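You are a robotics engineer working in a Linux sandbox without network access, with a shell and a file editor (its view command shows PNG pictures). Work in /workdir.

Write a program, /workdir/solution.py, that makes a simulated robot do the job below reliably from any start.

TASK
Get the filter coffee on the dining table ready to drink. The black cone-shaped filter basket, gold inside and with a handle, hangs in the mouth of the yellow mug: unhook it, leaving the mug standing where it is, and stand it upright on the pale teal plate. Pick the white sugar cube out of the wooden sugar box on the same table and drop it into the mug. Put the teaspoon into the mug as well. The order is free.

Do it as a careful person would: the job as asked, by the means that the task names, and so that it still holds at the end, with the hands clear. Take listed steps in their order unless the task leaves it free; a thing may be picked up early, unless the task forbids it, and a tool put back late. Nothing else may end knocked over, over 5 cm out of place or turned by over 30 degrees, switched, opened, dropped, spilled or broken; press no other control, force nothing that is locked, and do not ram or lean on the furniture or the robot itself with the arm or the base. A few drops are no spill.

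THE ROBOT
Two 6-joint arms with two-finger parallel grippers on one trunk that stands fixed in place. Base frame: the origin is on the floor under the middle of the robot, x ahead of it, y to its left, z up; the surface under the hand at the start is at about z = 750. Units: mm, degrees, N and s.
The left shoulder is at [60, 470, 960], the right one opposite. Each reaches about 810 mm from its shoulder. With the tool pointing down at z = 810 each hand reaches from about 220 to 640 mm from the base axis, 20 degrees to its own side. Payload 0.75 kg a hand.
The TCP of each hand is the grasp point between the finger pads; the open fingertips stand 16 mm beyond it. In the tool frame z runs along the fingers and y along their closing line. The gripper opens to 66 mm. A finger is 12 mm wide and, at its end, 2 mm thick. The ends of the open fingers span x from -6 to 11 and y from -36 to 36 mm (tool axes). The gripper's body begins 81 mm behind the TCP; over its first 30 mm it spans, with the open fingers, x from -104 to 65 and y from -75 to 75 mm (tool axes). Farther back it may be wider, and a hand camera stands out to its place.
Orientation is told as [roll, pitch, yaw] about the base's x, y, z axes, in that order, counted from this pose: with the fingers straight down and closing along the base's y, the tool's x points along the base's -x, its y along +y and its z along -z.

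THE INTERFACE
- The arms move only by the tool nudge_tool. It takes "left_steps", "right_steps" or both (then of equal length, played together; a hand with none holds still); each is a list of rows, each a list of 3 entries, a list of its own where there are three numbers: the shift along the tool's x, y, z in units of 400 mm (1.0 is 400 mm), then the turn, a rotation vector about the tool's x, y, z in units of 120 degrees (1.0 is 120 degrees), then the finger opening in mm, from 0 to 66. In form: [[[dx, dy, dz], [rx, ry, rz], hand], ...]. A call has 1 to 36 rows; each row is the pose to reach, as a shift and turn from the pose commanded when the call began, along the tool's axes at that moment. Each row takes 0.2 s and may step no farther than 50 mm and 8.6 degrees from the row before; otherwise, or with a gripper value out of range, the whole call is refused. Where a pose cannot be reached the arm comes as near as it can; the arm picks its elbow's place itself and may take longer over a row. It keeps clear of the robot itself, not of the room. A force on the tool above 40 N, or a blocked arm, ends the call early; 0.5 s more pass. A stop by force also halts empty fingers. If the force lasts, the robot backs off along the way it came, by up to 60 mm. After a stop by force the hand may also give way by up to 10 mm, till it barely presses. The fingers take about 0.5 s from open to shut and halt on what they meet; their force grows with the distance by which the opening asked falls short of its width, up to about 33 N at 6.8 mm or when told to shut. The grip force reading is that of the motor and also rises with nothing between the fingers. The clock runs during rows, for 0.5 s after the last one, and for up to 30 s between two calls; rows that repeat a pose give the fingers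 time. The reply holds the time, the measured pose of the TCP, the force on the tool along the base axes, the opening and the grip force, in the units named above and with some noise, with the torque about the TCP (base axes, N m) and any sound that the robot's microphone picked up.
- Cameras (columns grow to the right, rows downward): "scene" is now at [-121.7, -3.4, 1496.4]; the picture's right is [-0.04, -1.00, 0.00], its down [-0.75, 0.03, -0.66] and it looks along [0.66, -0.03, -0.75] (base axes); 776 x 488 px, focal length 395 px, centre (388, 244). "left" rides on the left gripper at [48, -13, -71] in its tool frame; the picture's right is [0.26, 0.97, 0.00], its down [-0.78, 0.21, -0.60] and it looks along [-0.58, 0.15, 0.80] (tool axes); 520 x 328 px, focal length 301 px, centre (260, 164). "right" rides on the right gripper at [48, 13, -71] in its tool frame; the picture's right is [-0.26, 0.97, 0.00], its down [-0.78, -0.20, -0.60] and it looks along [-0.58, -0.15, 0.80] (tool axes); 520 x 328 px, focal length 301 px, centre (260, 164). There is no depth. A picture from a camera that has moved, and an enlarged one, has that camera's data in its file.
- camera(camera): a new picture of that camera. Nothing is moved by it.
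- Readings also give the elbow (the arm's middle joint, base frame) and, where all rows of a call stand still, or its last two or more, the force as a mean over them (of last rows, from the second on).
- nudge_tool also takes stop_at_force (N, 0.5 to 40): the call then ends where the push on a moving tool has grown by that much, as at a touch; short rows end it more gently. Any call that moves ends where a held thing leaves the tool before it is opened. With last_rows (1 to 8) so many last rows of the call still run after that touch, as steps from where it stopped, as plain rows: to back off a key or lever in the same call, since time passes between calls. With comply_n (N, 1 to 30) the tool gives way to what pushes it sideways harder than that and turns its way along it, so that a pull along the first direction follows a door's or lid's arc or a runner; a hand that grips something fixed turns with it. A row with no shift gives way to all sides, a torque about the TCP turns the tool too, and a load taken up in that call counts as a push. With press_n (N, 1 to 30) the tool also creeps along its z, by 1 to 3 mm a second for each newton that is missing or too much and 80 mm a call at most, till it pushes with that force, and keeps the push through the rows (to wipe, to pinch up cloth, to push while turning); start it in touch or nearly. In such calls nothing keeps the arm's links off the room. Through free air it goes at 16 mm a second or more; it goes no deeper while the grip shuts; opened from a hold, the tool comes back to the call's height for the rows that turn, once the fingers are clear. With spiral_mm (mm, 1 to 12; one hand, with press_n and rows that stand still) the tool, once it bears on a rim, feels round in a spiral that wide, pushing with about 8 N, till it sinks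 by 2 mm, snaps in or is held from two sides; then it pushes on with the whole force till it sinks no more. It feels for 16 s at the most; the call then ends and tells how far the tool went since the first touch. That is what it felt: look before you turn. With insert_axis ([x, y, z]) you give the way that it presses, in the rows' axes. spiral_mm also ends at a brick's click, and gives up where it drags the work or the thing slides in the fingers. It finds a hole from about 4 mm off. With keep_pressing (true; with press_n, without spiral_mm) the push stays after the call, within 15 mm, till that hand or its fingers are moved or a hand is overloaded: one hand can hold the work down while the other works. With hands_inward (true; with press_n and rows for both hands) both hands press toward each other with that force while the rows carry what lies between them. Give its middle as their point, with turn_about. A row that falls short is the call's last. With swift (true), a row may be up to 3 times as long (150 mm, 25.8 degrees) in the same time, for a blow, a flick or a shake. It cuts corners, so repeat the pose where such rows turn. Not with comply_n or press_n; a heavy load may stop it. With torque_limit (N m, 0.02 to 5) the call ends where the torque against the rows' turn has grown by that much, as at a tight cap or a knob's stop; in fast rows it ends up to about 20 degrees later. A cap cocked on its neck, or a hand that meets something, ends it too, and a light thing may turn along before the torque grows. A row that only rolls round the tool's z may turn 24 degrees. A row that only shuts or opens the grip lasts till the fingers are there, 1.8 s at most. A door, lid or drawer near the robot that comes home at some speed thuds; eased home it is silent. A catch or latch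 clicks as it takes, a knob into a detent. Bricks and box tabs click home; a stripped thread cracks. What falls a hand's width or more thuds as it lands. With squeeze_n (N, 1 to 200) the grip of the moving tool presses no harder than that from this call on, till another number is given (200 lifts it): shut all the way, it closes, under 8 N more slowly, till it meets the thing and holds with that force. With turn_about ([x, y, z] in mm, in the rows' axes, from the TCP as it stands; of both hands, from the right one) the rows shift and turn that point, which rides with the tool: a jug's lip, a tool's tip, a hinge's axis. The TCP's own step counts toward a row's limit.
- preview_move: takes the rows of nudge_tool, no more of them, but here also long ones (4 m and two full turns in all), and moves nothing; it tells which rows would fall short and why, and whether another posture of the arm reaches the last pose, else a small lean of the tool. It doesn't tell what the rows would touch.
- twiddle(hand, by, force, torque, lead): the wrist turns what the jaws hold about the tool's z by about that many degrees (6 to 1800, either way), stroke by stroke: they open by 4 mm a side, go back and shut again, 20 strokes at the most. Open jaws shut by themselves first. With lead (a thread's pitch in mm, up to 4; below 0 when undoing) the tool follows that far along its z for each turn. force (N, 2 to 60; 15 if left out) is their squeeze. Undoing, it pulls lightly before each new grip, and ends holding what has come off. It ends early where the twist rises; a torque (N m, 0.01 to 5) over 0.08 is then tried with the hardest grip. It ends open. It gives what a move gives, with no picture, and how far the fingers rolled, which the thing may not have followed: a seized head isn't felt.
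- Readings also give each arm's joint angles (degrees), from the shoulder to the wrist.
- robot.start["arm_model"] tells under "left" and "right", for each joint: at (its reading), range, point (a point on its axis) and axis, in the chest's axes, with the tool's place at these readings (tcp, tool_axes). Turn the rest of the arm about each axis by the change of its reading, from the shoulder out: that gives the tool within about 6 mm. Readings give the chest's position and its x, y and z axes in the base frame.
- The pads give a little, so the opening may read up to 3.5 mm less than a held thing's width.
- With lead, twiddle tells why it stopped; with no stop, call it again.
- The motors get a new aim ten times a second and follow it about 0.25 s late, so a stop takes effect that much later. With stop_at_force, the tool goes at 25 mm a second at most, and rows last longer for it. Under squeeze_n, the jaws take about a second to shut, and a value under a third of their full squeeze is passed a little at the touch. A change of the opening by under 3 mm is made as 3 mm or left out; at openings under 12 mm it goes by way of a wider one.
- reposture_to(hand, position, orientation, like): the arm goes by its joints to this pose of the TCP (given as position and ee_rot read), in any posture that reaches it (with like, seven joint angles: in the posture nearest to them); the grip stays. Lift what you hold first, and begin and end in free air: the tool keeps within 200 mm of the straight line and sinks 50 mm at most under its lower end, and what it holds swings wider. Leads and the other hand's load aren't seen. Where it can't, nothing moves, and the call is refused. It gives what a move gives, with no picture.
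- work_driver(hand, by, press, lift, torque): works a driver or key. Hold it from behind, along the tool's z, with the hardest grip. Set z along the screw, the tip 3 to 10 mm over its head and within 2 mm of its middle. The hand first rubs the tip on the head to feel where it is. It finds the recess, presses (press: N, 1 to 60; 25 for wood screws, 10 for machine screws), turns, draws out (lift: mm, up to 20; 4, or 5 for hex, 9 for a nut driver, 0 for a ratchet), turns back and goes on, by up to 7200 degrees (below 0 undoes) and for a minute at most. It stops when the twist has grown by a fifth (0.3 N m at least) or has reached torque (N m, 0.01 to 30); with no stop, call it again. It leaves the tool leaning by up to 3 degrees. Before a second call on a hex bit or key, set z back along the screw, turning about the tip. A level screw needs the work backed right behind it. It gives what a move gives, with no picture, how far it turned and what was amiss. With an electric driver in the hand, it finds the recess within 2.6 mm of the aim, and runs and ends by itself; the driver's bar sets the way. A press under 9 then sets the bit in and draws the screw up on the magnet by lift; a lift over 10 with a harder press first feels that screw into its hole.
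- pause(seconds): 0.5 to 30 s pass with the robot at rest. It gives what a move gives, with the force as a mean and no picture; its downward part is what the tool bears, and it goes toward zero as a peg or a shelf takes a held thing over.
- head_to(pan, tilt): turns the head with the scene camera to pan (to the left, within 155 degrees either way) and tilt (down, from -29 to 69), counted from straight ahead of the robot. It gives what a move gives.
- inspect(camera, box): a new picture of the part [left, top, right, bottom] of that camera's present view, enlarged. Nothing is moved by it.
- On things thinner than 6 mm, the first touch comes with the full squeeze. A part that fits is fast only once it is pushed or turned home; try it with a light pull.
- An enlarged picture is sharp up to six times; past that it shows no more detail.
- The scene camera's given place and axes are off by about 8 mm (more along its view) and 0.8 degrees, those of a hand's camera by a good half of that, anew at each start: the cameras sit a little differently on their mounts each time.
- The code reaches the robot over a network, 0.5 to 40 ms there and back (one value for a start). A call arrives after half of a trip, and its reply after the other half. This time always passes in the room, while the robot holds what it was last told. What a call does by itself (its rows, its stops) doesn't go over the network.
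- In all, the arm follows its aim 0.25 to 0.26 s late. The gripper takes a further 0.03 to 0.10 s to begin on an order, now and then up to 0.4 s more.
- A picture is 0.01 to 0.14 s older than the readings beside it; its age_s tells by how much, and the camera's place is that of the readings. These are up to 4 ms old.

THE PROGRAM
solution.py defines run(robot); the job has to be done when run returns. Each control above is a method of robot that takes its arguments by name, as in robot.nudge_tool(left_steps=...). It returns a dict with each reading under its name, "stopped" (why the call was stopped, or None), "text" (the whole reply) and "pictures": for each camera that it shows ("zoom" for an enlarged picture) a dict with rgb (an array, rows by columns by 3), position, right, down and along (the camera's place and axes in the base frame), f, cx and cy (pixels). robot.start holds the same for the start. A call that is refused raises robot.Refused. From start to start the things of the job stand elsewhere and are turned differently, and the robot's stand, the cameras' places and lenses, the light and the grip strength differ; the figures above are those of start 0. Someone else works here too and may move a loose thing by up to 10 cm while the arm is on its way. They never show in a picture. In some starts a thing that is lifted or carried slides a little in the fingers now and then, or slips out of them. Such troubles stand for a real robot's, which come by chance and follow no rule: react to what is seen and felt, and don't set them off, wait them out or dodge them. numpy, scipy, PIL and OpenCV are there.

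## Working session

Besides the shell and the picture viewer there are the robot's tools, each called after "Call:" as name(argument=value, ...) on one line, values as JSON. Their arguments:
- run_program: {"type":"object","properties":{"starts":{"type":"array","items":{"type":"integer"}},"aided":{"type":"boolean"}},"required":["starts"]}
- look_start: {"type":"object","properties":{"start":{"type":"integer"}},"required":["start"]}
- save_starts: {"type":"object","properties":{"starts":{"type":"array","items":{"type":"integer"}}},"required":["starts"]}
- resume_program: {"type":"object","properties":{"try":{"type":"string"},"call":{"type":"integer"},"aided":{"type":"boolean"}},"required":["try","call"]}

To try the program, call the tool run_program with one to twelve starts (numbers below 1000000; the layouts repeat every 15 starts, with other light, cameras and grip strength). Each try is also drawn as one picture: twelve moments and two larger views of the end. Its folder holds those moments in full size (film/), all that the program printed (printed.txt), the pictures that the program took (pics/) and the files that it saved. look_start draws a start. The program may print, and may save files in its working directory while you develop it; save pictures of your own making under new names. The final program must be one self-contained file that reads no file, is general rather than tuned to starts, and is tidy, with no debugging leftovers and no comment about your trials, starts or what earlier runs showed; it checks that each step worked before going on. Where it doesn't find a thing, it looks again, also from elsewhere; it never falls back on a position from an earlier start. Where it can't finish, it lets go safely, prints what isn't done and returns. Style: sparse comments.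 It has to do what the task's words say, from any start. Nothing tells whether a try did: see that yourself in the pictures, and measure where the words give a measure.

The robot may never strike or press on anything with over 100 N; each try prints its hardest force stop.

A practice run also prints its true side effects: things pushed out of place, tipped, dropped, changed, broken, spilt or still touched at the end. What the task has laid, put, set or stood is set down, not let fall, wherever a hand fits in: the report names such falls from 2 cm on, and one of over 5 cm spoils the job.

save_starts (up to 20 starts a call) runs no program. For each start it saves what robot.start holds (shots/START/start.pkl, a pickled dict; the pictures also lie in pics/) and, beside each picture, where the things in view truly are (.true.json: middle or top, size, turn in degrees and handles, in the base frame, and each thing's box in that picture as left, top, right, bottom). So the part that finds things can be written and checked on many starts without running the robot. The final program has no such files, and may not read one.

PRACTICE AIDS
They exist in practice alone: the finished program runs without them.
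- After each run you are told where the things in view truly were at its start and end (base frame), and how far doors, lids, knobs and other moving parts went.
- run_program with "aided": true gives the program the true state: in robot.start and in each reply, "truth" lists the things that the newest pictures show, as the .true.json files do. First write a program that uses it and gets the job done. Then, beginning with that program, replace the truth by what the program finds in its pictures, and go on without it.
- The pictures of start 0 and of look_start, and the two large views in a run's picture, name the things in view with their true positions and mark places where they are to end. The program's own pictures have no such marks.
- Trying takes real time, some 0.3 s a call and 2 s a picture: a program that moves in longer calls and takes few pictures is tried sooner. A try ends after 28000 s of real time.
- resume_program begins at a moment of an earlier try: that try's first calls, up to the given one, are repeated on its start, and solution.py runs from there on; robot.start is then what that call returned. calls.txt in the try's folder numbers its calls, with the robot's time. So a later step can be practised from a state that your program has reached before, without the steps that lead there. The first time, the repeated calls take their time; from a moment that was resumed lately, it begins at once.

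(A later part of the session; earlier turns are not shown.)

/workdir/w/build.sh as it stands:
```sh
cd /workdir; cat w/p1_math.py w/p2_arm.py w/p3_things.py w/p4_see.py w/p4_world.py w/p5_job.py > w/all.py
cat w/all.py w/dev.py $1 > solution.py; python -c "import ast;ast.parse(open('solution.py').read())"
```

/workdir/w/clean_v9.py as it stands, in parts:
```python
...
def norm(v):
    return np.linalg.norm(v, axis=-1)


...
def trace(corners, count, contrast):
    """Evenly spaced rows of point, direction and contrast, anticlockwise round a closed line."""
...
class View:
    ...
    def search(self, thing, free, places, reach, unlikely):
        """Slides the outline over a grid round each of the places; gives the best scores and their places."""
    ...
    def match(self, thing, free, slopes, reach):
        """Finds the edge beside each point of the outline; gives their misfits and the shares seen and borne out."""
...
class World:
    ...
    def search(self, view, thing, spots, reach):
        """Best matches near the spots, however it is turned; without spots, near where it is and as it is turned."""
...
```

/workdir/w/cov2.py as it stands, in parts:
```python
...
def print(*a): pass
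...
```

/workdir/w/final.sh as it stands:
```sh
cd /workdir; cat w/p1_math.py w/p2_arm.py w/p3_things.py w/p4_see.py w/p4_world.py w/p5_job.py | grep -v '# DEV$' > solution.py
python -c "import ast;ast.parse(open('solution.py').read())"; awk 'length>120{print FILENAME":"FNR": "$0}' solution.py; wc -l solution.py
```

```bash
cd /workdir; cat w/p4_world.py
```

```text
def hand_shape(arm, gap):
    """Points on the fingers, the camera and the gripper's body, from the middle of the fingertips."""
    depth = np.arange(0, 90, 7)
    thickness = np.minimum(2.3 + 0.42 * depth, 27)
    across, back = combinations((-4.5, 0, 5), (0, 6, 12))
    finger = np.r_[np.c_[across * (1 + back / 16), 0.1 * back, -back],
                   np.c_[np.interp(depth, (0, 52, 60, 70, 77), (5, 16, 24, 24, 16)), thickness, -depth],
                   np.c_[np.interp(depth, (0, 66, 77), (-4.5, -30, -24)), thickness, -depth]]
    rail = combinations((-24, 13), range(-75, 76, 15), (-90,)).T
    motor = combinations((-115, -70), (-25, 25), (-110, -145)).T
    camera = np.concatenate([ring(9, -84)[::8], *(ring(15, z)[::6] for z in range(-96, -170, -12))])
    body = np.r_[rail, motor, camera + [49, -12.5 * arm.sign, 0]]
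    sides = np.repeat([0.5, -0.5, 0], [len(finger), len(finger), len(body)])
    return np.r_[finger, finger * [1, -1, 1], body] + np.multiply.outer(gap, np.outer(sides, LEFT))


class World:
    """What is known of the things on the table, and the means of looking for them."""

    TILES = combinations((320, 520, 720), (-300, -100, 100, 300), (TABLE,)).T
    TILE = 110
    AREA = level_grid(np.arange(150, 1100, 5), np.arange(-600, 600, 5), TABLE)
    PATCH = level_grid(np.arange(-60, 60), np.arange(-60, 60))

    def __init__(self, robot):
        self.robot, self.belief, self.scene = robot, Belief(), robot.start["pictures"]["scene"]
        self.belief.add("scene", [8, 8, 8, 0.7, 0.7, 0.7])
        self.arms = [Arm(robot, side, self.belief) for side in ("left", "right")]
        self.cameras = {arm: HandCamera(arm) for arm in self.arms}
        self.things = [kind(self.belief) for kind in (Basket, Mug, Box, Plate, Spoon, Cube)]
        self.basket, self.mug, self.box, self.plate, self.spoon, self.cube = self.things
        self.top = np.ones(self.AREA.shape[:2], np.float32)

    def clearance(self, points, ignore=()):
        room = [solid_distance(points[..., 0] - 180, points[..., 2] - 835)]
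        room += [thing.distance(points) for thing in self.things[:4] if thing.known and thing not in ignore]
        return np.min(room, 0)

    def boxed(self, thing, spot):
        return thing is self.cube and spot[2] > TABLE + Box.FLOOR / 2

    def free(self, view, thing, spot):
        """Where in a picture the thing could show."""
        mask = np.full_like(view.open, not self.boxed(thing, spot))
        if self.boxed(thing, spot):
            view.paint(mask, self.box.placed(rectangle(Box.INNER - 2, Box.HEIGHT)), 1)
        else:
            for other in self.things[:self.things.index(thing)]:
                foot = other.HEIGHT / 3 * (thing is self.cube)  # the cube may lie in front of it
                if other.known:
                    view.paint(mask, other.placed(np.maximum(other.BODY * 1.03, [-np.inf, -np.inf, foot])), 0)
        return cv2.erode(mask & view.open, np.ones((7, 7)), borderValue=0).astype(np.float32)

    def on_top(self, spots):
        return sample(self.top, (spots - self.AREA[0, 0])[..., :2] / 5)

    def unlikely(self, thing, spots):
        """Penalty on places that are off the table, in the box's walls or away from where the thing was."""
        cost = 0.2 * (1 - self.on_top(spots))
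        if self.boxed(thing, spots[0, 0]):
            cost = cost + (self.box.distance(spots) < 3)
        return cost + thing.known * 0.001 * np.minimum(50, norm(spots - thing.origin))

    def search(self, view, thing, spots, reach):
        """Best matches near the spots, however it is turned; without spots, near where it is and as it is turned."""
        now = self.belief[thing.name]
        places = [[*rest, now[5]] for spot in spots for rest in thing.rests(spot)] or [now]
        count = int(min(180 if len(spots) else 12, thing.SYMMETRY / 2) / thing.YAW_STEP)
        turns = np.outer(np.arange(-count, count + 1), [0, 0, 0, 0, 0, thing.YAW_STEP])
        places = (np.array(places)[:, None] + turns).reshape(-1, 6)
        return view.search(thing, self.free(view, thing, places[0]), places, reach, self.unlikely)

    def fit(self, view, thing, place):
        """Draws the outline from a place onto the edges near it, and leaves the belief as it was."""
        belief, before = self.belief, self.belief.state()
        free, slopes = self.free(view, thing, place), slopes_of(view.logs, 1.2)
        belief.restart(thing.name, place, thing.SPREAD)
        fresh = belief.state()
        for steps in (2.5, 2, 1.5, 1, 0.6, 0):
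            misfits, shown, proof = view.match(thing, free, slopes, steps * thing.STEP)
            belief.update(fresh, misfits, (view.name, thing.name))
        after, (belief.mean, belief.cov) = belief.state(), before
        return (shown > thing.SHOWN) * proof * shown**0.25, shown, proof, misfits, after

    def see(self, view, thing, spots=(), reach=60):
        """Searches a picture for a thing and, if it is there, corrects the belief by it."""
        belief, matches = self.belief, self.search(view, thing, spots, reach)
        score = matches[0][0]
        places = [place for other, place in matches if other > score - 0.1] + [belief[thing.name]] * thing.known
        fits = [self.fit(view, thing, place) for place in places]
        _, shown, proof, misfits, moved = max(fits, key=lambda fit: fit[0])
        self.last = dict(score=score, seen=shown, borne=proof, surprise=0, place=moved[0][belief.part[thing.name]], known=thing.known)  # DEV
        least_shown, least_proof = np.multiply(thing.STRICTER, len(spots) > 0) + (thing.SHOWN, thing.PROOF)
        if shown < least_shown or proof < least_proof or score < 0.25 * shown * thing.PROOF:
            return False
        belief.loosen(thing.name, np.array(thing.SPREAD) / 60)
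        before, belief.mean = belief.state(), moved[0].copy()
        surprise = -norm(misfits())**2
        for _ in range(3):
            belief.update(before, misfits, (view.name, thing.name))
        change = belief.mean - before[0]
        surprise += change @ np.linalg.pinv(before[1], hermitian=True) @ change + norm(misfits())**2
        self.last["surprise"] = surprise * thing.known  # DEV
        if surprise > 25 or not thing.known:
            belief.mean, belief.cov = moved
            belief.loosen(view.name, np.repeat([1.5, 0.2], 3) * (thing.known and view.name != "scene"))
        thing.known = True
        thing.examine(view)
        return True

    def picture(self, camera, box=None):
        if box is None:
            return self.robot.camera(camera=camera)["pictures"][camera]
        return self.robot.inspect(camera=camera, box=box)["pictures"]["zoom"]

    def face_table(self):
        """Turns the head to the table and takes the largest bright patch for its top."""
        self.robot.head_to(pan=0, tilt=50)
        self.scene = self.picture("scene")
        view = self.scene_view(self.scene)
        red = sample(view.logs[..., 0], view.project(self.AREA))
        bright = cv2.erode((red > np.percentile(red, 80) - 0.3).astype(np.uint8), np.ones((7, 7)))
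        patches = cv2.findContours(bright, cv2.RETR_EXTERNAL, cv2.CHAIN_APPROX_SIMPLE)[0]
        self.top = cv2.fillConvexPoly(0 * self.top, cv2.convexHull(max(patches, key=cv2.contourArea)), 1)

    def scene_view(self, picture):
        eye, axes = pose_of(picture)
        return View(picture, lambda: (eye + self.belief["scene"][:3], turn(self.belief["scene"][3:]) @ axes), "scene")

    def zoom(self, points, margin):
        return self.scene_view(self.picture("scene", self.scene_view(self.scene).box_round(points, margin)))

    def check(self, thing, spot=None):
        """Looks with the scene camera near a spot, or near where the thing was."""
        spot = thing.origin if spot is None else spot
        reach, margin = (80, 80) if thing is self.cube else (self.TILE, self.TILE + 25)
        view = self.zoom(np.array(thing.rests(spot))[:, :3] + UP * thing.HEIGHT / 2, margin)
        return self.see(view, thing, [spot], reach)

    def find(self, thing):
        """Looks with the scene camera where the thing was, then all over the table."""
        if thing.known and self.check(thing):
            return True
        thing.known, thing.hints, view = False, [], self.zoom(self.TILES, self.TILE)
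        for _ in range(3):
            spot = self.search(view, thing, self.TILES, self.TILE)[0][1][:3]
            if self.check(thing, spot):
                return True
            thing.hints.append(spot)
            view.paint(view.open, spot + ring(self.TILE, 0), 0)
        return False

    def survey(self, arm):
        """Finds the errors of an arm and its camera from the open fingers and the large things in view."""
        camera, picture = self.cameras[arm], self.picture(arm.side)
        camera.seat_by_fingers(picture)
        view = camera.view(picture)
        return any([self.see(view, thing) for thing in self.things[:4] if thing.known and len(self.sight(arm, thing))])

    def sight(self, arm, thing):
        """The points of a thing's outline that a hand's camera should see; none if they are too few."""
        view = self.cameras[arm].view(self.cameras[arm].whole)
        points = thing.placed(thing.outline(view.camera()[0])[0])
        shown = sample(self.free(view, thing, thing.origin), view.project(points)[None])[0] > 0.5
        return points[shown & (shown.mean() > 1.4 * thing.SHOWN)]

    def hand_zoom(self, arm, points, margin):
        camera = self.cameras[arm]
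        return camera.view(self.picture(arm.side, camera.view(camera.whole).box_round(points, margin)))

    def confirm(self, arm, thing):
        """Follows a thing with a hand's camera; fails if it is not where it ought to show."""
        points = self.sight(arm, thing)
        return not len(points) or self.see(self.hand_zoom(arm, points, 22), thing)

    def spoon_has_turned(self, arm):
        """Looks with the scene camera how the spoon hangs in the fingers, and notes it if that has changed."""
        spoon, (tip, R) = self.spoon, arm.pose()
        pivots, holds = combinations(range(-52, 53, 4), Spoon.HOLD + np.array([-8, 0, 8]))
        axes = R @ turn(LEFT, pivots) @ spoon.in_hand
        origins = tip + axes[..., 0] * (holds - Spoon.LENGTH / 2)[:, None]
        leans = unit(np.cross(UP, axes[..., 2])) * acos(axes[:, 2, 2:])
        places = np.c_[origins, leans[:, :2], bearing((turn(-leans) @ axes)[..., 0])]
        view, expected = self.zoom(origins, 80), origins[len(origins) // 2]
        for point in tip + hand_shape(arm, arm.gap) @ R.T:
            view.paint(view.open, point + 7 * combinations(*[(-1, 1)] * 3).T, 0)
        score, place = view.search(spoon, view.open.astype(np.float32), places, 6,
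                                   lambda _, spots: 0.002 * norm(spots - expected))[0]
        seen = R.T @ spoon.frame(place)[1]
        print("hang", round(score, 2), turn_vector(seen @ spoon.in_hand.T))  # DEV
        if score < 0.1 or acos(seen[:, 0] @ spoon.in_hand[:, 0]) < 6:
            return False
        spoon.in_hand = seen
        return True

    def mouth(self):
        """Brightness in and round the mouth of the mug, as the scene camera sees it."""
        middle = self.mug.origin + UP * Mug.HEIGHT
        view = self.zoom(middle[None], 80)
        logs = sample(view.logs[..., 0], view.project(middle + self.PATCH))
        return cv2.GaussianBlur(logs - np.median(logs), (0, 0), 1.2)

    def mouth_has_changed(self, before):
        """Tells whether something new shows inside the rim of the mug."""
        now, play = self.mouth(), np.ones((3, 3))
        change = np.maximum(now - cv2.dilate(before, play), cv2.erode(before, play) - now)
        print("mouth", [(change[norm(self.PATCH) < Mug.RADIUS] > 0.1).sum()])  # DEV
        return (change[norm(self.PATCH) < Mug.RADIUS] > 0.1).sum() > 60
```

```bash
cd /workdir; sh w/build.sh; wc -l solution.py
```

```text
1422 solution.py
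```

```bash
cd /workdir; cat > solution.py <<'E'
def run(robot):
    s = robot.start
    print(s.get("stopped")); print(s["text"])
E
```

```text
(no output)
```

Call:
resume_program(try="051_start33379", call=135, aided=true)

```text
start 33379: the program ran to its end; ended at 188 s after 0 calls; force stops 1, the hardest at 44 N; side effects: none; picture: runs/052_start33379/film.png
truly, at the start (base frame, mm): filter basket middle [524.0, -30.0, 882.0], turned 0.0 degrees; teal plate middle [383.0, 158.0, 758.0], turned -88.0 degrees; sugar cube middle [590.0, 140.0, 762.0], turned 0.0 degrees; yellow mug middle [525.0, -30.0, 796.0], turned 0.0 degrees; teaspoon middle [440.0, -180.0, 753.0], turned 90.0 degrees; wooden sugar box middle [605.0, 140.0, 777.0], turned 0.0 degrees
truly, at the end (base frame, mm): filter basket middle [397.0, 165.0, 796.0], turned 47.0 degrees; teal plate middle [383.0, 158.0, 758.0], turned -88.0 degrees; sugar cube middle [493.0, -27.0, 762.0], turned -145.0 degrees; yellow mug middle [525.0, -30.0, 796.0], turned 0.0 degrees; teaspoon middle [513.0, -23.0, 809.0], turned -92.0 degrees; wooden sugar box middle [612.0, 134.0, 777.0], turned 2.0 degrees
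None
time: 188.2
left_position: [331.7, 401.8, 1094.3]
left_ee_rot: [-0.3, -1.0, 1.7]
left_ft_force: [-0.8, -0.6, 0.4]
left_mean force: [0.4, 0.35, 0.28]
left_moment: [-0.03, 0.02, -0.04]
left_finger_gap: 30.4
left_gripper_force: 0.1
left_joint angles: [14.0, -15.4, 0.0, 99.8, 0.0, 94.5, 15.7]
left_elbow: [38.9, 474.9, 1265.0]
right_position: [515.6, -26.5, 873.3]
right_ee_rot: [2.6, -48.3, 79.0]
right_ft_force: [4.9, 3.0, 3.9]
right_mean force: [4.62, 2.64, 4.42]
right_moment: [-0.09, 0.24, 0.36]
right_finger_gap: 35.4
right_gripper_force: 0.0
right_joint angles: [34.1, 44.9, 0.0, 69.6, 54.5, 43.3, -80.0]
right_elbow: [270.0, -328.0, 1131.1]
right joints allow a turn about the tool's z of: [250.0, -90.0]
chest position: [0.1, -0.2, 960.1]
chest axes: [[1.0, 0.0, 0.0], [0.0, 1.0, 0.0], [0.0, 0.0, 1.0]]
head pan, tilt: [-0.1, 50.0]
stops so far: 1, the hardest at 44 N
```

Call:
resume_program(try="051_start33379", call=98, aided=true)

```text
start 33379: the program ran to its end; ended at 138 s after 0 calls; force stops 0; side effects: none; picture: runs/053_start33379/film.png
truly, at the start (base frame, mm): filter basket middle [524.0, -30.0, 882.0], turned 0.0 degrees; teal plate middle [383.0, 158.0, 758.0], turned -88.0 degrees; sugar cube middle [590.0, 140.0, 762.0], turned 0.0 degrees; yellow mug middle [525.0, -30.0, 796.0], turned 0.0 degrees; teaspoon middle [440.0, -180.0, 753.0], turned 90.0 degrees; wooden sugar box middle [605.0, 140.0, 777.0], turned 0.0 degrees
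truly, at the end (base frame, mm): filter basket middle [397.0, 165.0, 796.0], turned 47.0 degrees; teal plate middle [383.0, 158.0, 758.0], turned -88.0 degrees; sugar cube middle [493.0, -27.0, 762.0], turned -145.0 degrees; yellow mug middle [525.0, -30.0, 796.0], turned 0.0 degrees; teaspoon middle [443.0, -182.0, 753.0], turned 90.0 degrees; wooden sugar box middle [612.0, 134.0, 777.0], turned 2.0 degrees; teal chair middle [581.0, -429.0, 399.0], turned 4.0 degrees
stopped in row 6 (right hand): the held thing left the tool; the commanded pose is now the measured one
time: 137.8
left_position: [331.7, 402.4, 1094.7]
left_ee_rot: [-0.3, -0.9, 1.9]
left_ft_force: [1.3, 0.1, 2.7]
left_moment: [0.0, 0.33, -0.03]
left_finger_gap: 30.4
left_gripper_force: 0.1
left_joint angles: [13.8, -15.3, 0.0, 99.7, 0.1, 94.7, 15.7]
left_elbow: [38.9, 475.0, 1265.1]
right_position: [440.8, -227.9, 805.5]
right_ee_rot: [-0.7, 29.9, -93.1]
right_ft_force: [-2.5, -0.9, -1.1]
right_moment: [0.0, -0.21, -0.2]
right_finger_gap: 0.0
right_gripper_force: 19.2
right_joint angles: [20.7, 28.6, 0.0, 107.5, 45.0, 40.8, 79.5]
right_elbow: [243.0, -401.0, 1195.1]
right joints allow a turn about the tool's z of: [90.0, -250.0]
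chest position: [0.1, -0.2, 960.1]
chest axes: [[1.0, 0.0, 0.0], [0.0, 1.0, 0.0], [0.0, 0.0, 1.0]]
head pan, tilt: [-0.1, 50.0]
stopped in row 6 (right hand): the held thing left the tool; the commanded pose is now the measured one
```

Call:
resume_program(try="051_start33379", call=133, aided=true)

```text
start 33379: the program ran to its end; ended at 186 s after 0 calls; force stops 1, the hardest at 44 N; side effects: bench spoon is still touched; bench spoon does not stay where it was left; picture: runs/054_start33379/film.png
truly, at the start (base frame, mm): filter basket middle [524.0, -30.0, 882.0], turned 0.0 degrees; teal plate middle [383.0, 158.0, 758.0], turned -88.0 degrees; sugar cube middle [590.0, 140.0, 762.0], turned 0.0 degrees; yellow mug middle [525.0, -30.0, 796.0], turned 0.0 degrees; teaspoon middle [440.0, -180.0, 753.0], turned 90.0 degrees; wooden sugar box middle [605.0, 140.0, 777.0], turned 0.0 degrees
truly, at the end (base frame, mm): filter basket middle [397.0, 165.0, 796.0], turned 47.0 degrees; teal plate middle [383.0, 158.0, 758.0], turned -88.0 degrees; yellow mug middle [525.0, -30.0, 796.0], turned 0.0 degrees; teaspoon middle [515.0, -26.0, 824.0], turned -99.0 degrees; wooden sugar box middle [612.0, 134.0, 777.0], turned 2.0 degrees
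None
time: 186.1
left_position: [331.7, 401.8, 1094.3]
left_ee_rot: [-0.3, -1.0, 1.7]
left_ft_force: [-0.8, -0.6, 0.4]
left_moment: [0.01, 0.08, -0.02]
left_finger_gap: 30.4
left_gripper_force: 0.1
left_joint angles: [14.0, -15.4, 0.0, 99.8, 0.0, 94.5, 15.7]
left_elbow: [38.9, 475.0, 1265.1]
right_position: [515.5, -26.4, 877.5]
right_ee_rot: [2.8, -48.3, 79.1]
right_ft_force: [-0.7, -1.1, 4.5]
right_moment: [-0.13, 0.26, 0.35]
right_finger_gap: 10.8
right_gripper_force: 24.3
right_joint angles: [34.1, 44.6, 0.0, 69.2, 53.9, 44.0, -79.3]
right_elbow: [270.0, -328.0, 1132.1]
right joints allow a turn about the tool's z of: [250.0, -90.0]
chest position: [0.1, -0.2, 960.1]
chest axes: [[1.0, 0.0, 0.0], [0.0, 1.0, 0.0], [0.0, 0.0, 1.0]]
head pan, tilt: [-0.1, 50.0]
stops so far: 1, the hardest at 44 N
```

Call:
resume_program(try="051_start33379", call=134, aided=true)

```text
start 33379: the program ran to its end; ended at 187 s after 0 calls; force stops 0; side effects: bench spoon is still touched; picture: runs/055_start33379/film.png
truly, at the start (base frame, mm): filter basket middle [524.0, -30.0, 882.0], turned 0.0 degrees; teal plate middle [383.0, 158.0, 758.0], turned -88.0 degrees; sugar cube middle [590.0, 140.0, 762.0], turned 0.0 degrees; yellow mug middle [525.0, -30.0, 796.0], turned 0.0 degrees; teaspoon middle [440.0, -180.0, 753.0], turned 90.0 degrees; wooden sugar box middle [605.0, 140.0, 777.0], turned 0.0 degrees
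truly, at the end (base frame, mm): filter basket middle [397.0, 165.0, 796.0], turned 47.0 degrees; teal plate middle [383.0, 158.0, 758.0], turned -88.0 degrees; yellow mug middle [525.0, -30.0, 796.0], turned 0.0 degrees; teaspoon middle [515.0, -26.0, 822.0], turned -98.0 degrees; wooden sugar box middle [612.0, 134.0, 777.0], turned 2.0 degrees
None
time: 187.0
left_position: [331.7, 401.8, 1094.3]
left_ee_rot: [-0.3, -1.0, 1.7]
left_ft_force: [-0.8, -0.6, 0.4]
left_moment: [0.01, 0.07, -0.02]
left_finger_gap: 30.4
left_gripper_force: 0.1
left_joint angles: [14.0, -15.4, 0.0, 99.8, 0.0, 94.5, 15.7]
left_elbow: [38.9, 475.0, 1265.1]
right_position: [515.4, -26.5, 874.7]
right_ee_rot: [2.6, -48.4, 79.2]
right_ft_force: [3.9, 2.1, 4.6]
right_moment: [-0.12, 0.26, 0.35]
right_finger_gap: 10.8
right_gripper_force: 24.3
right_joint angles: [34.1, 44.8, 0.0, 69.6, 54.5, 43.5, -80.2]
right_elbow: [270.0, -328.0, 1131.1]
right joints allow a turn about the tool's z of: [250.0, -90.0]
chest position: [0.1, -0.2, 960.1]
chest axes: [[1.0, 0.0, 0.0], [0.0, 1.0, 0.0], [0.0, 0.0, 1.0]]
head pan, tilt: [-0.1, 50.0]
stops so far: 1, the hardest at 44 N
```

Call:
resume_program(try="051_start33379", call=120, aided=true)

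```text
start 33379: the program ran to its end; ended at 165 s after 0 calls; force stops 0; side effects: none; picture: runs/056_start33379/film.png
truly, at the start (base frame, mm): filter basket middle [524.0, -30.0, 882.0], turned 0.0 degrees; teal plate middle [383.0, 158.0, 758.0], turned -88.0 degrees; sugar cube middle [590.0, 140.0, 762.0], turned 0.0 degrees; yellow mug middle [525.0, -30.0, 796.0], turned 0.0 degrees; teaspoon middle [440.0, -180.0, 753.0], turned 90.0 degrees; wooden sugar box middle [605.0, 140.0, 777.0], turned 0.0 degrees
truly, at the end (base frame, mm): filter basket middle [397.0, 165.0, 796.0], turned 47.0 degrees; teal plate middle [383.0, 158.0, 758.0], turned -88.0 degrees; yellow mug middle [525.0, -30.0, 796.0], turned 0.0 degrees; teaspoon middle [443.0, -182.0, 753.0], turned 90.0 degrees; teal chair middle [581.0, -429.0, 399.0], turned 4.0 degrees; wooden sugar box middle [612.0, 134.0, 777.0], turned 2.0 degrees
None
time: 165.5
left_position: [331.7, 401.9, 1094.4]
left_ee_rot: [-0.3, -1.0, 1.7]
left_ft_force: [-0.5, -0.6, 0.5]
left_moment: [0.0, 0.09, -0.02]
left_finger_gap: 30.4
left_gripper_force: 0.1
left_joint angles: [14.0, -15.3, 0.0, 99.8, 0.0, 94.6, 15.7]
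left_elbow: [38.9, 475.0, 1265.1]
right_position: [445.9, -230.6, 765.8]
right_ee_rot: [-0.2, 30.2, -93.3]
right_ft_force: [-10.5, -8.3, 12.3]
right_moment: [-0.09, 0.08, -0.07]
right_finger_gap: 31.7
right_gripper_force: 4.4
right_joint angles: [20.1, 34.5, 0.0, 107.1, 50.5, 37.0, 72.3]
right_elbow: [266.0, -395.0, 1173.1]
right joints allow a turn about the tool's z of: [100.0, -240.0]
chest position: [-0.2, -0.2, 960.1]
chest axes: [[1.0, 0.0, 0.0004], [0.0, 1.0, 0.0], [-0.0004, 0.0, 1.0]]
head pan, tilt: [-0.1, 50.0]
```

Call:
resume_program(try="051_start33379", call=122, aided=true)

```text
start 33379: the program ran to its end; ended at 167 s after 0 calls; force stops 1, the hardest at 44 N; side effects: bench spoon is still touched; picture: runs/057_start33379/film.png
truly, at the start (base frame, mm): filter basket middle [524.0, -30.0, 882.0], turned 0.0 degrees; teal plate middle [383.0, 158.0, 758.0], turned -88.0 degrees; sugar cube middle [590.0, 140.0, 762.0], turned 0.0 degrees; yellow mug middle [525.0, -30.0, 796.0], turned 0.0 degrees; teaspoon middle [440.0, -180.0, 753.0], turned 90.0 degrees; wooden sugar box middle [605.0, 140.0, 777.0], turned 0.0 degrees
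truly, at the end (base frame, mm): filter basket middle [397.0, 165.0, 796.0], turned 47.0 degrees; teal plate middle [383.0, 158.0, 758.0], turned -88.0 degrees; yellow mug middle [525.0, -30.0, 796.0], turned 0.0 degrees; teaspoon middle [444.0, -181.0, 754.0], turned 90.0 degrees; teal chair middle [581.0, -429.0, 399.0], turned 4.0 degrees; wooden sugar box middle [612.0, 134.0, 777.0], turned 2.0 degrees
None
time: 167.3
left_position: [331.7, 401.9, 1094.4]
left_ee_rot: [-0.3, -1.0, 1.7]
left_ft_force: [-0.3, -0.5, 1.2]
left_mean force: [0.94, 0.48, 1.12]
left_moment: [-0.02, 0.12, -0.04]
left_finger_gap: 30.4
left_gripper_force: 0.1
left_joint angles: [14.0, -15.3, 0.0, 99.8, 0.0, 94.6, 15.7]
left_elbow: [38.9, 474.9, 1265.0]
right_position: [444.9, -229.9, 765.9]
right_ee_rot: [-0.3, 30.2, -93.1]
right_ft_force: [1.1, 0.5, 0.2]
right_mean force: [0.36, 0.18, 0.23]
right_moment: [-0.01, -0.03, 0.02]
right_finger_gap: 10.8
right_gripper_force: 23.9
right_joint angles: [20.2, 34.5, 0.0, 107.0, 50.3, 37.2, 72.4]
right_elbow: [266.0, -394.0, 1174.1]
right joints allow a turn about the tool's z of: [100.0, -240.0]
chest position: [0.1, -0.2, 960.1]
chest axes: [[1.0, 0.0, 0.0], [0.0, 1.0, 0.0], [0.0, 0.0, 1.0]]
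head pan, tilt: [-0.1, 50.0]
stops so far: 1, the hardest at 44 N
```

Call:
resume_program(try="051_start33379", call=121, aided=true)

```text
start 33379: the program ran to its end; ended at 166 s after 0 calls; force stops 1, the hardest at 44 N; side effects: none; picture: runs/058_start33379/film.png
truly, at the start (base frame, mm): filter basket middle [524.0, -30.0, 882.0], turned 0.0 degrees; teal plate middle [383.0, 158.0, 758.0], turned -88.0 degrees; sugar cube middle [590.0, 140.0, 762.0], turned 0.0 degrees; yellow mug middle [525.0, -30.0, 796.0], turned 0.0 degrees; teaspoon middle [440.0, -180.0, 753.0], turned 90.0 degrees; wooden sugar box middle [605.0, 140.0, 777.0], turned 0.0 degrees
truly, at the end (base frame, mm): filter basket middle [397.0, 165.0, 796.0], turned 47.0 degrees; teal plate middle [383.0, 158.0, 758.0], turned -88.0 degrees; yellow mug middle [525.0, -30.0, 796.0], turned 0.0 degrees; teaspoon middle [444.0, -181.0, 753.0], turned 90.0 degrees; teal chair middle [581.0, -429.0, 399.0], turned 4.0 degrees; wooden sugar box middle [612.0, 134.0, 777.0], turned 2.0 degrees
stopped in row 1 (right hand): the force on the tool passed its limit at 44 N (the readings are from after the stop); the commanded pose is now the measured one
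time: 166.2
left_position: [331.7, 402.0, 1094.4]
left_ee_rot: [-0.3, -1.0, 1.7]
left_ft_force: [-0.2, -0.5, 1.3]
left_mean force: [0.88, 0.77, 0.47]
left_moment: [-0.02, 0.13, -0.04]
left_finger_gap: 30.4
left_gripper_force: 0.1
left_joint angles: [14.0, -15.3, 0.0, 99.8, 0.0, 94.6, 15.7]
left_elbow: [38.9, 474.9, 1265.0]
right_position: [445.0, -229.9, 765.9]
right_ee_rot: [-0.3, 30.2, -93.1]
right_ft_force: [-3.1, -0.2, -0.7]
right_mean force: [-11.46, -8.63, 14.3]
right_moment: [-0.07, -0.35, -0.28]
right_finger_gap: 22.0
right_gripper_force: 0.0
right_joint angles: [20.2, 34.5, 0.0, 107.0, 50.3, 37.1, 72.4]
right_elbow: [266.0, -394.0, 1174.1]
right joints allow a turn about the tool's z of: [100.0, -240.0]
chest position: [0.1, -0.2, 960.1]
chest axes: [[1.0, 0.0, 0.0], [0.0, 1.0, 0.0], [0.0, 0.0, 1.0]]
head pan, tilt: [-0.1, 50.0]
stops so far: 1, the hardest at 44 N
stopped in row 1 (right hand): the force on the tool passed its limit at 44 N (the readings are from after the stop); the commanded pose is now the measured one
```

```bash
cd /workdir; sh w/final.sh; cmp solution.py w/clean_v9.py && echo restored
grep -l "passed its limit" runs/*/trace.txt 2>/dev/null | head -40
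grep -h "passed its limit" runs/04[4-9]*/trace.txt | cut -c1-160
cat > w/ease.py <<'E'
import re,glob,numpy as np
rows=[]
for f in sorted(glob.glob('runs/04[0-9]_*/trace.txt')):
    L=[l for l in open(f).read().split('\n') if re.match(r'  #\d+ t',l)]
    for i,l in enumerate(L):
        if 'grip take move_spoon' in l and 'touch_down' in L[i-1]:
            F=lambda s:np.array([float(x) for x in re.search(r'F \[(.*?)\]',s)[1].split(',')])
            rows.append((f[5:-10],F(L[i-2]),F(L[i-1]),F(l),re.search(r'gap (\S+)',l)[1],re.search(r'gap (\S+)',L[i+1])[1]))
rows.sort(key=lambda r:-r[2][2])
print(len(rows))
for r in rows[:14]: print(*r)
print(np.percentile([r[2][2] for r in rows],[5,25,50,75,95,100]))
print(np.percentile([np.linalg.norm(r[3]) for r in rows],[5,25,50,75,95,100]))
print('lost', [(r[0],r[2][2],r[4],r[5]) for r in rows if float(r[5])<2 or float(r[4])<3])
E
python w/ease.py
```

```text
1349 solution.py
restored
runs/007_start11/trace.txt
runs/007_start14/trace.txt
runs/007_start2/trace.txt
runs/007_start4/trace.txt
runs/025_start118/trace.txt
63
043_start70207 [-15.5 -13.   22.7] [-9.3 -8.8 14.8] [-7.7 -5.  10. ] 10.7 10.7
047_start0 [-5.  -6.6 21.2] [-6.2 -6.6 14.6] [-2.  -2.2 10.2] 10.6 10.6
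045_start90333 [-15.  -12.8  19.7] [-9.4 -9.3 13.7] [-9.4 -6.2 10.3] 10.6 10.6
047_start2 [-17.9  -9.8  20.4] [-11.5  -6.9  13.5] [-5.2 -3.9  9.1] 10.8 10.8
045_start90334 [-12.1  -8.9  18.8] [-5.9 -6.4 13.2] [-4.7 -3.6 10.7] 10.6 10.6
043_start70200 [-11.6 -10.3  20. ] [-8.1 -6.4 13. ] [-5.  -3.8 10.6] 10.6 10.6
045_start90331 [-10.2  -8.6  16.3] [-9.4 -7.2 12.8] [-7.2 -4.6  8.8] 10.5 10.5
049_start20458 [-15.  -10.9  18.2] [-9.1 -6.6 12.6] [-3.4 -3.6  8.5] 10.5 10.5
043_start70206 [-12.8  -9.8  19.9] [-6.8 -5.9 12.3] [-6.5 -3.5  9.5] 10.9 0.0
045_start90324 [-12.2  -9.5  17.9] [-10.1  -6.3  12.3] [-7.2 -3.4  9.3] 10.8 10.8
046_start90337 [-12.3  -8.8  17.5] [-7.4 -7.1 12.2] [-8.1 -3.3  8.6] 10.8 10.8
043_start70204 [-14.7  -9.4  18.3] [-13.3  -7.3  11.9] [-5.2 -3.9  9.2] 10.8 10.8
043_start70206 [ -9.2 -10.9  21.2] [-10.6  -7.2  11.9] [-6.9 -4.1 10.4] 10.8 10.7
046_start90345 [-9.5 -8.4 17.5] [-11.   -6.3  11.7] [-3.8 -2.9  7.7] 10.5 10.5
[ 5.83  8.2   9.9  10.85 13.47 14.8 ]
[ 6.82895395  8.85972961 10.8485022  12.39428117 15.03002214 19.16168051]
lost [('043_start70206', np.float64(12.3), '10.9', '0.0'), ('046_start90340', np.float64(10.4), '10.6', '0.0'), ('043_start70201', np.float64(10.3), '10.7', '0.0')]
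```

```bash
cd /workdir; ls runs/051_start33372/film runs/051_start33382/film; python - <<'E'
from PIL import Image
import glob
ims=[]
for s in (33372,33382):
    im=Image.open(f'runs/051_start{s}/film.png'); print(im.size)
    ims.append(im)
E
```

```text
runs/051_start33372/film:
00_0s.png
01_7s.png
02_20s.png
03_38s.png
04_48s.png
05_69s.png
06_79s.png
07_93s.png
08_104s.png
09_127s.png
10_143s.png
11_158s.png

runs/051_start33382/film:
00_0s.png
01_7s.png
02_27s.png
03_42s.png
04_52s.png
05_67s.png
06_85s.png
07_98s.png
08_113s.png
09_128s.png
10_153s.png
11_174s.png
(1280, 1000)
(1280, 1000)
```

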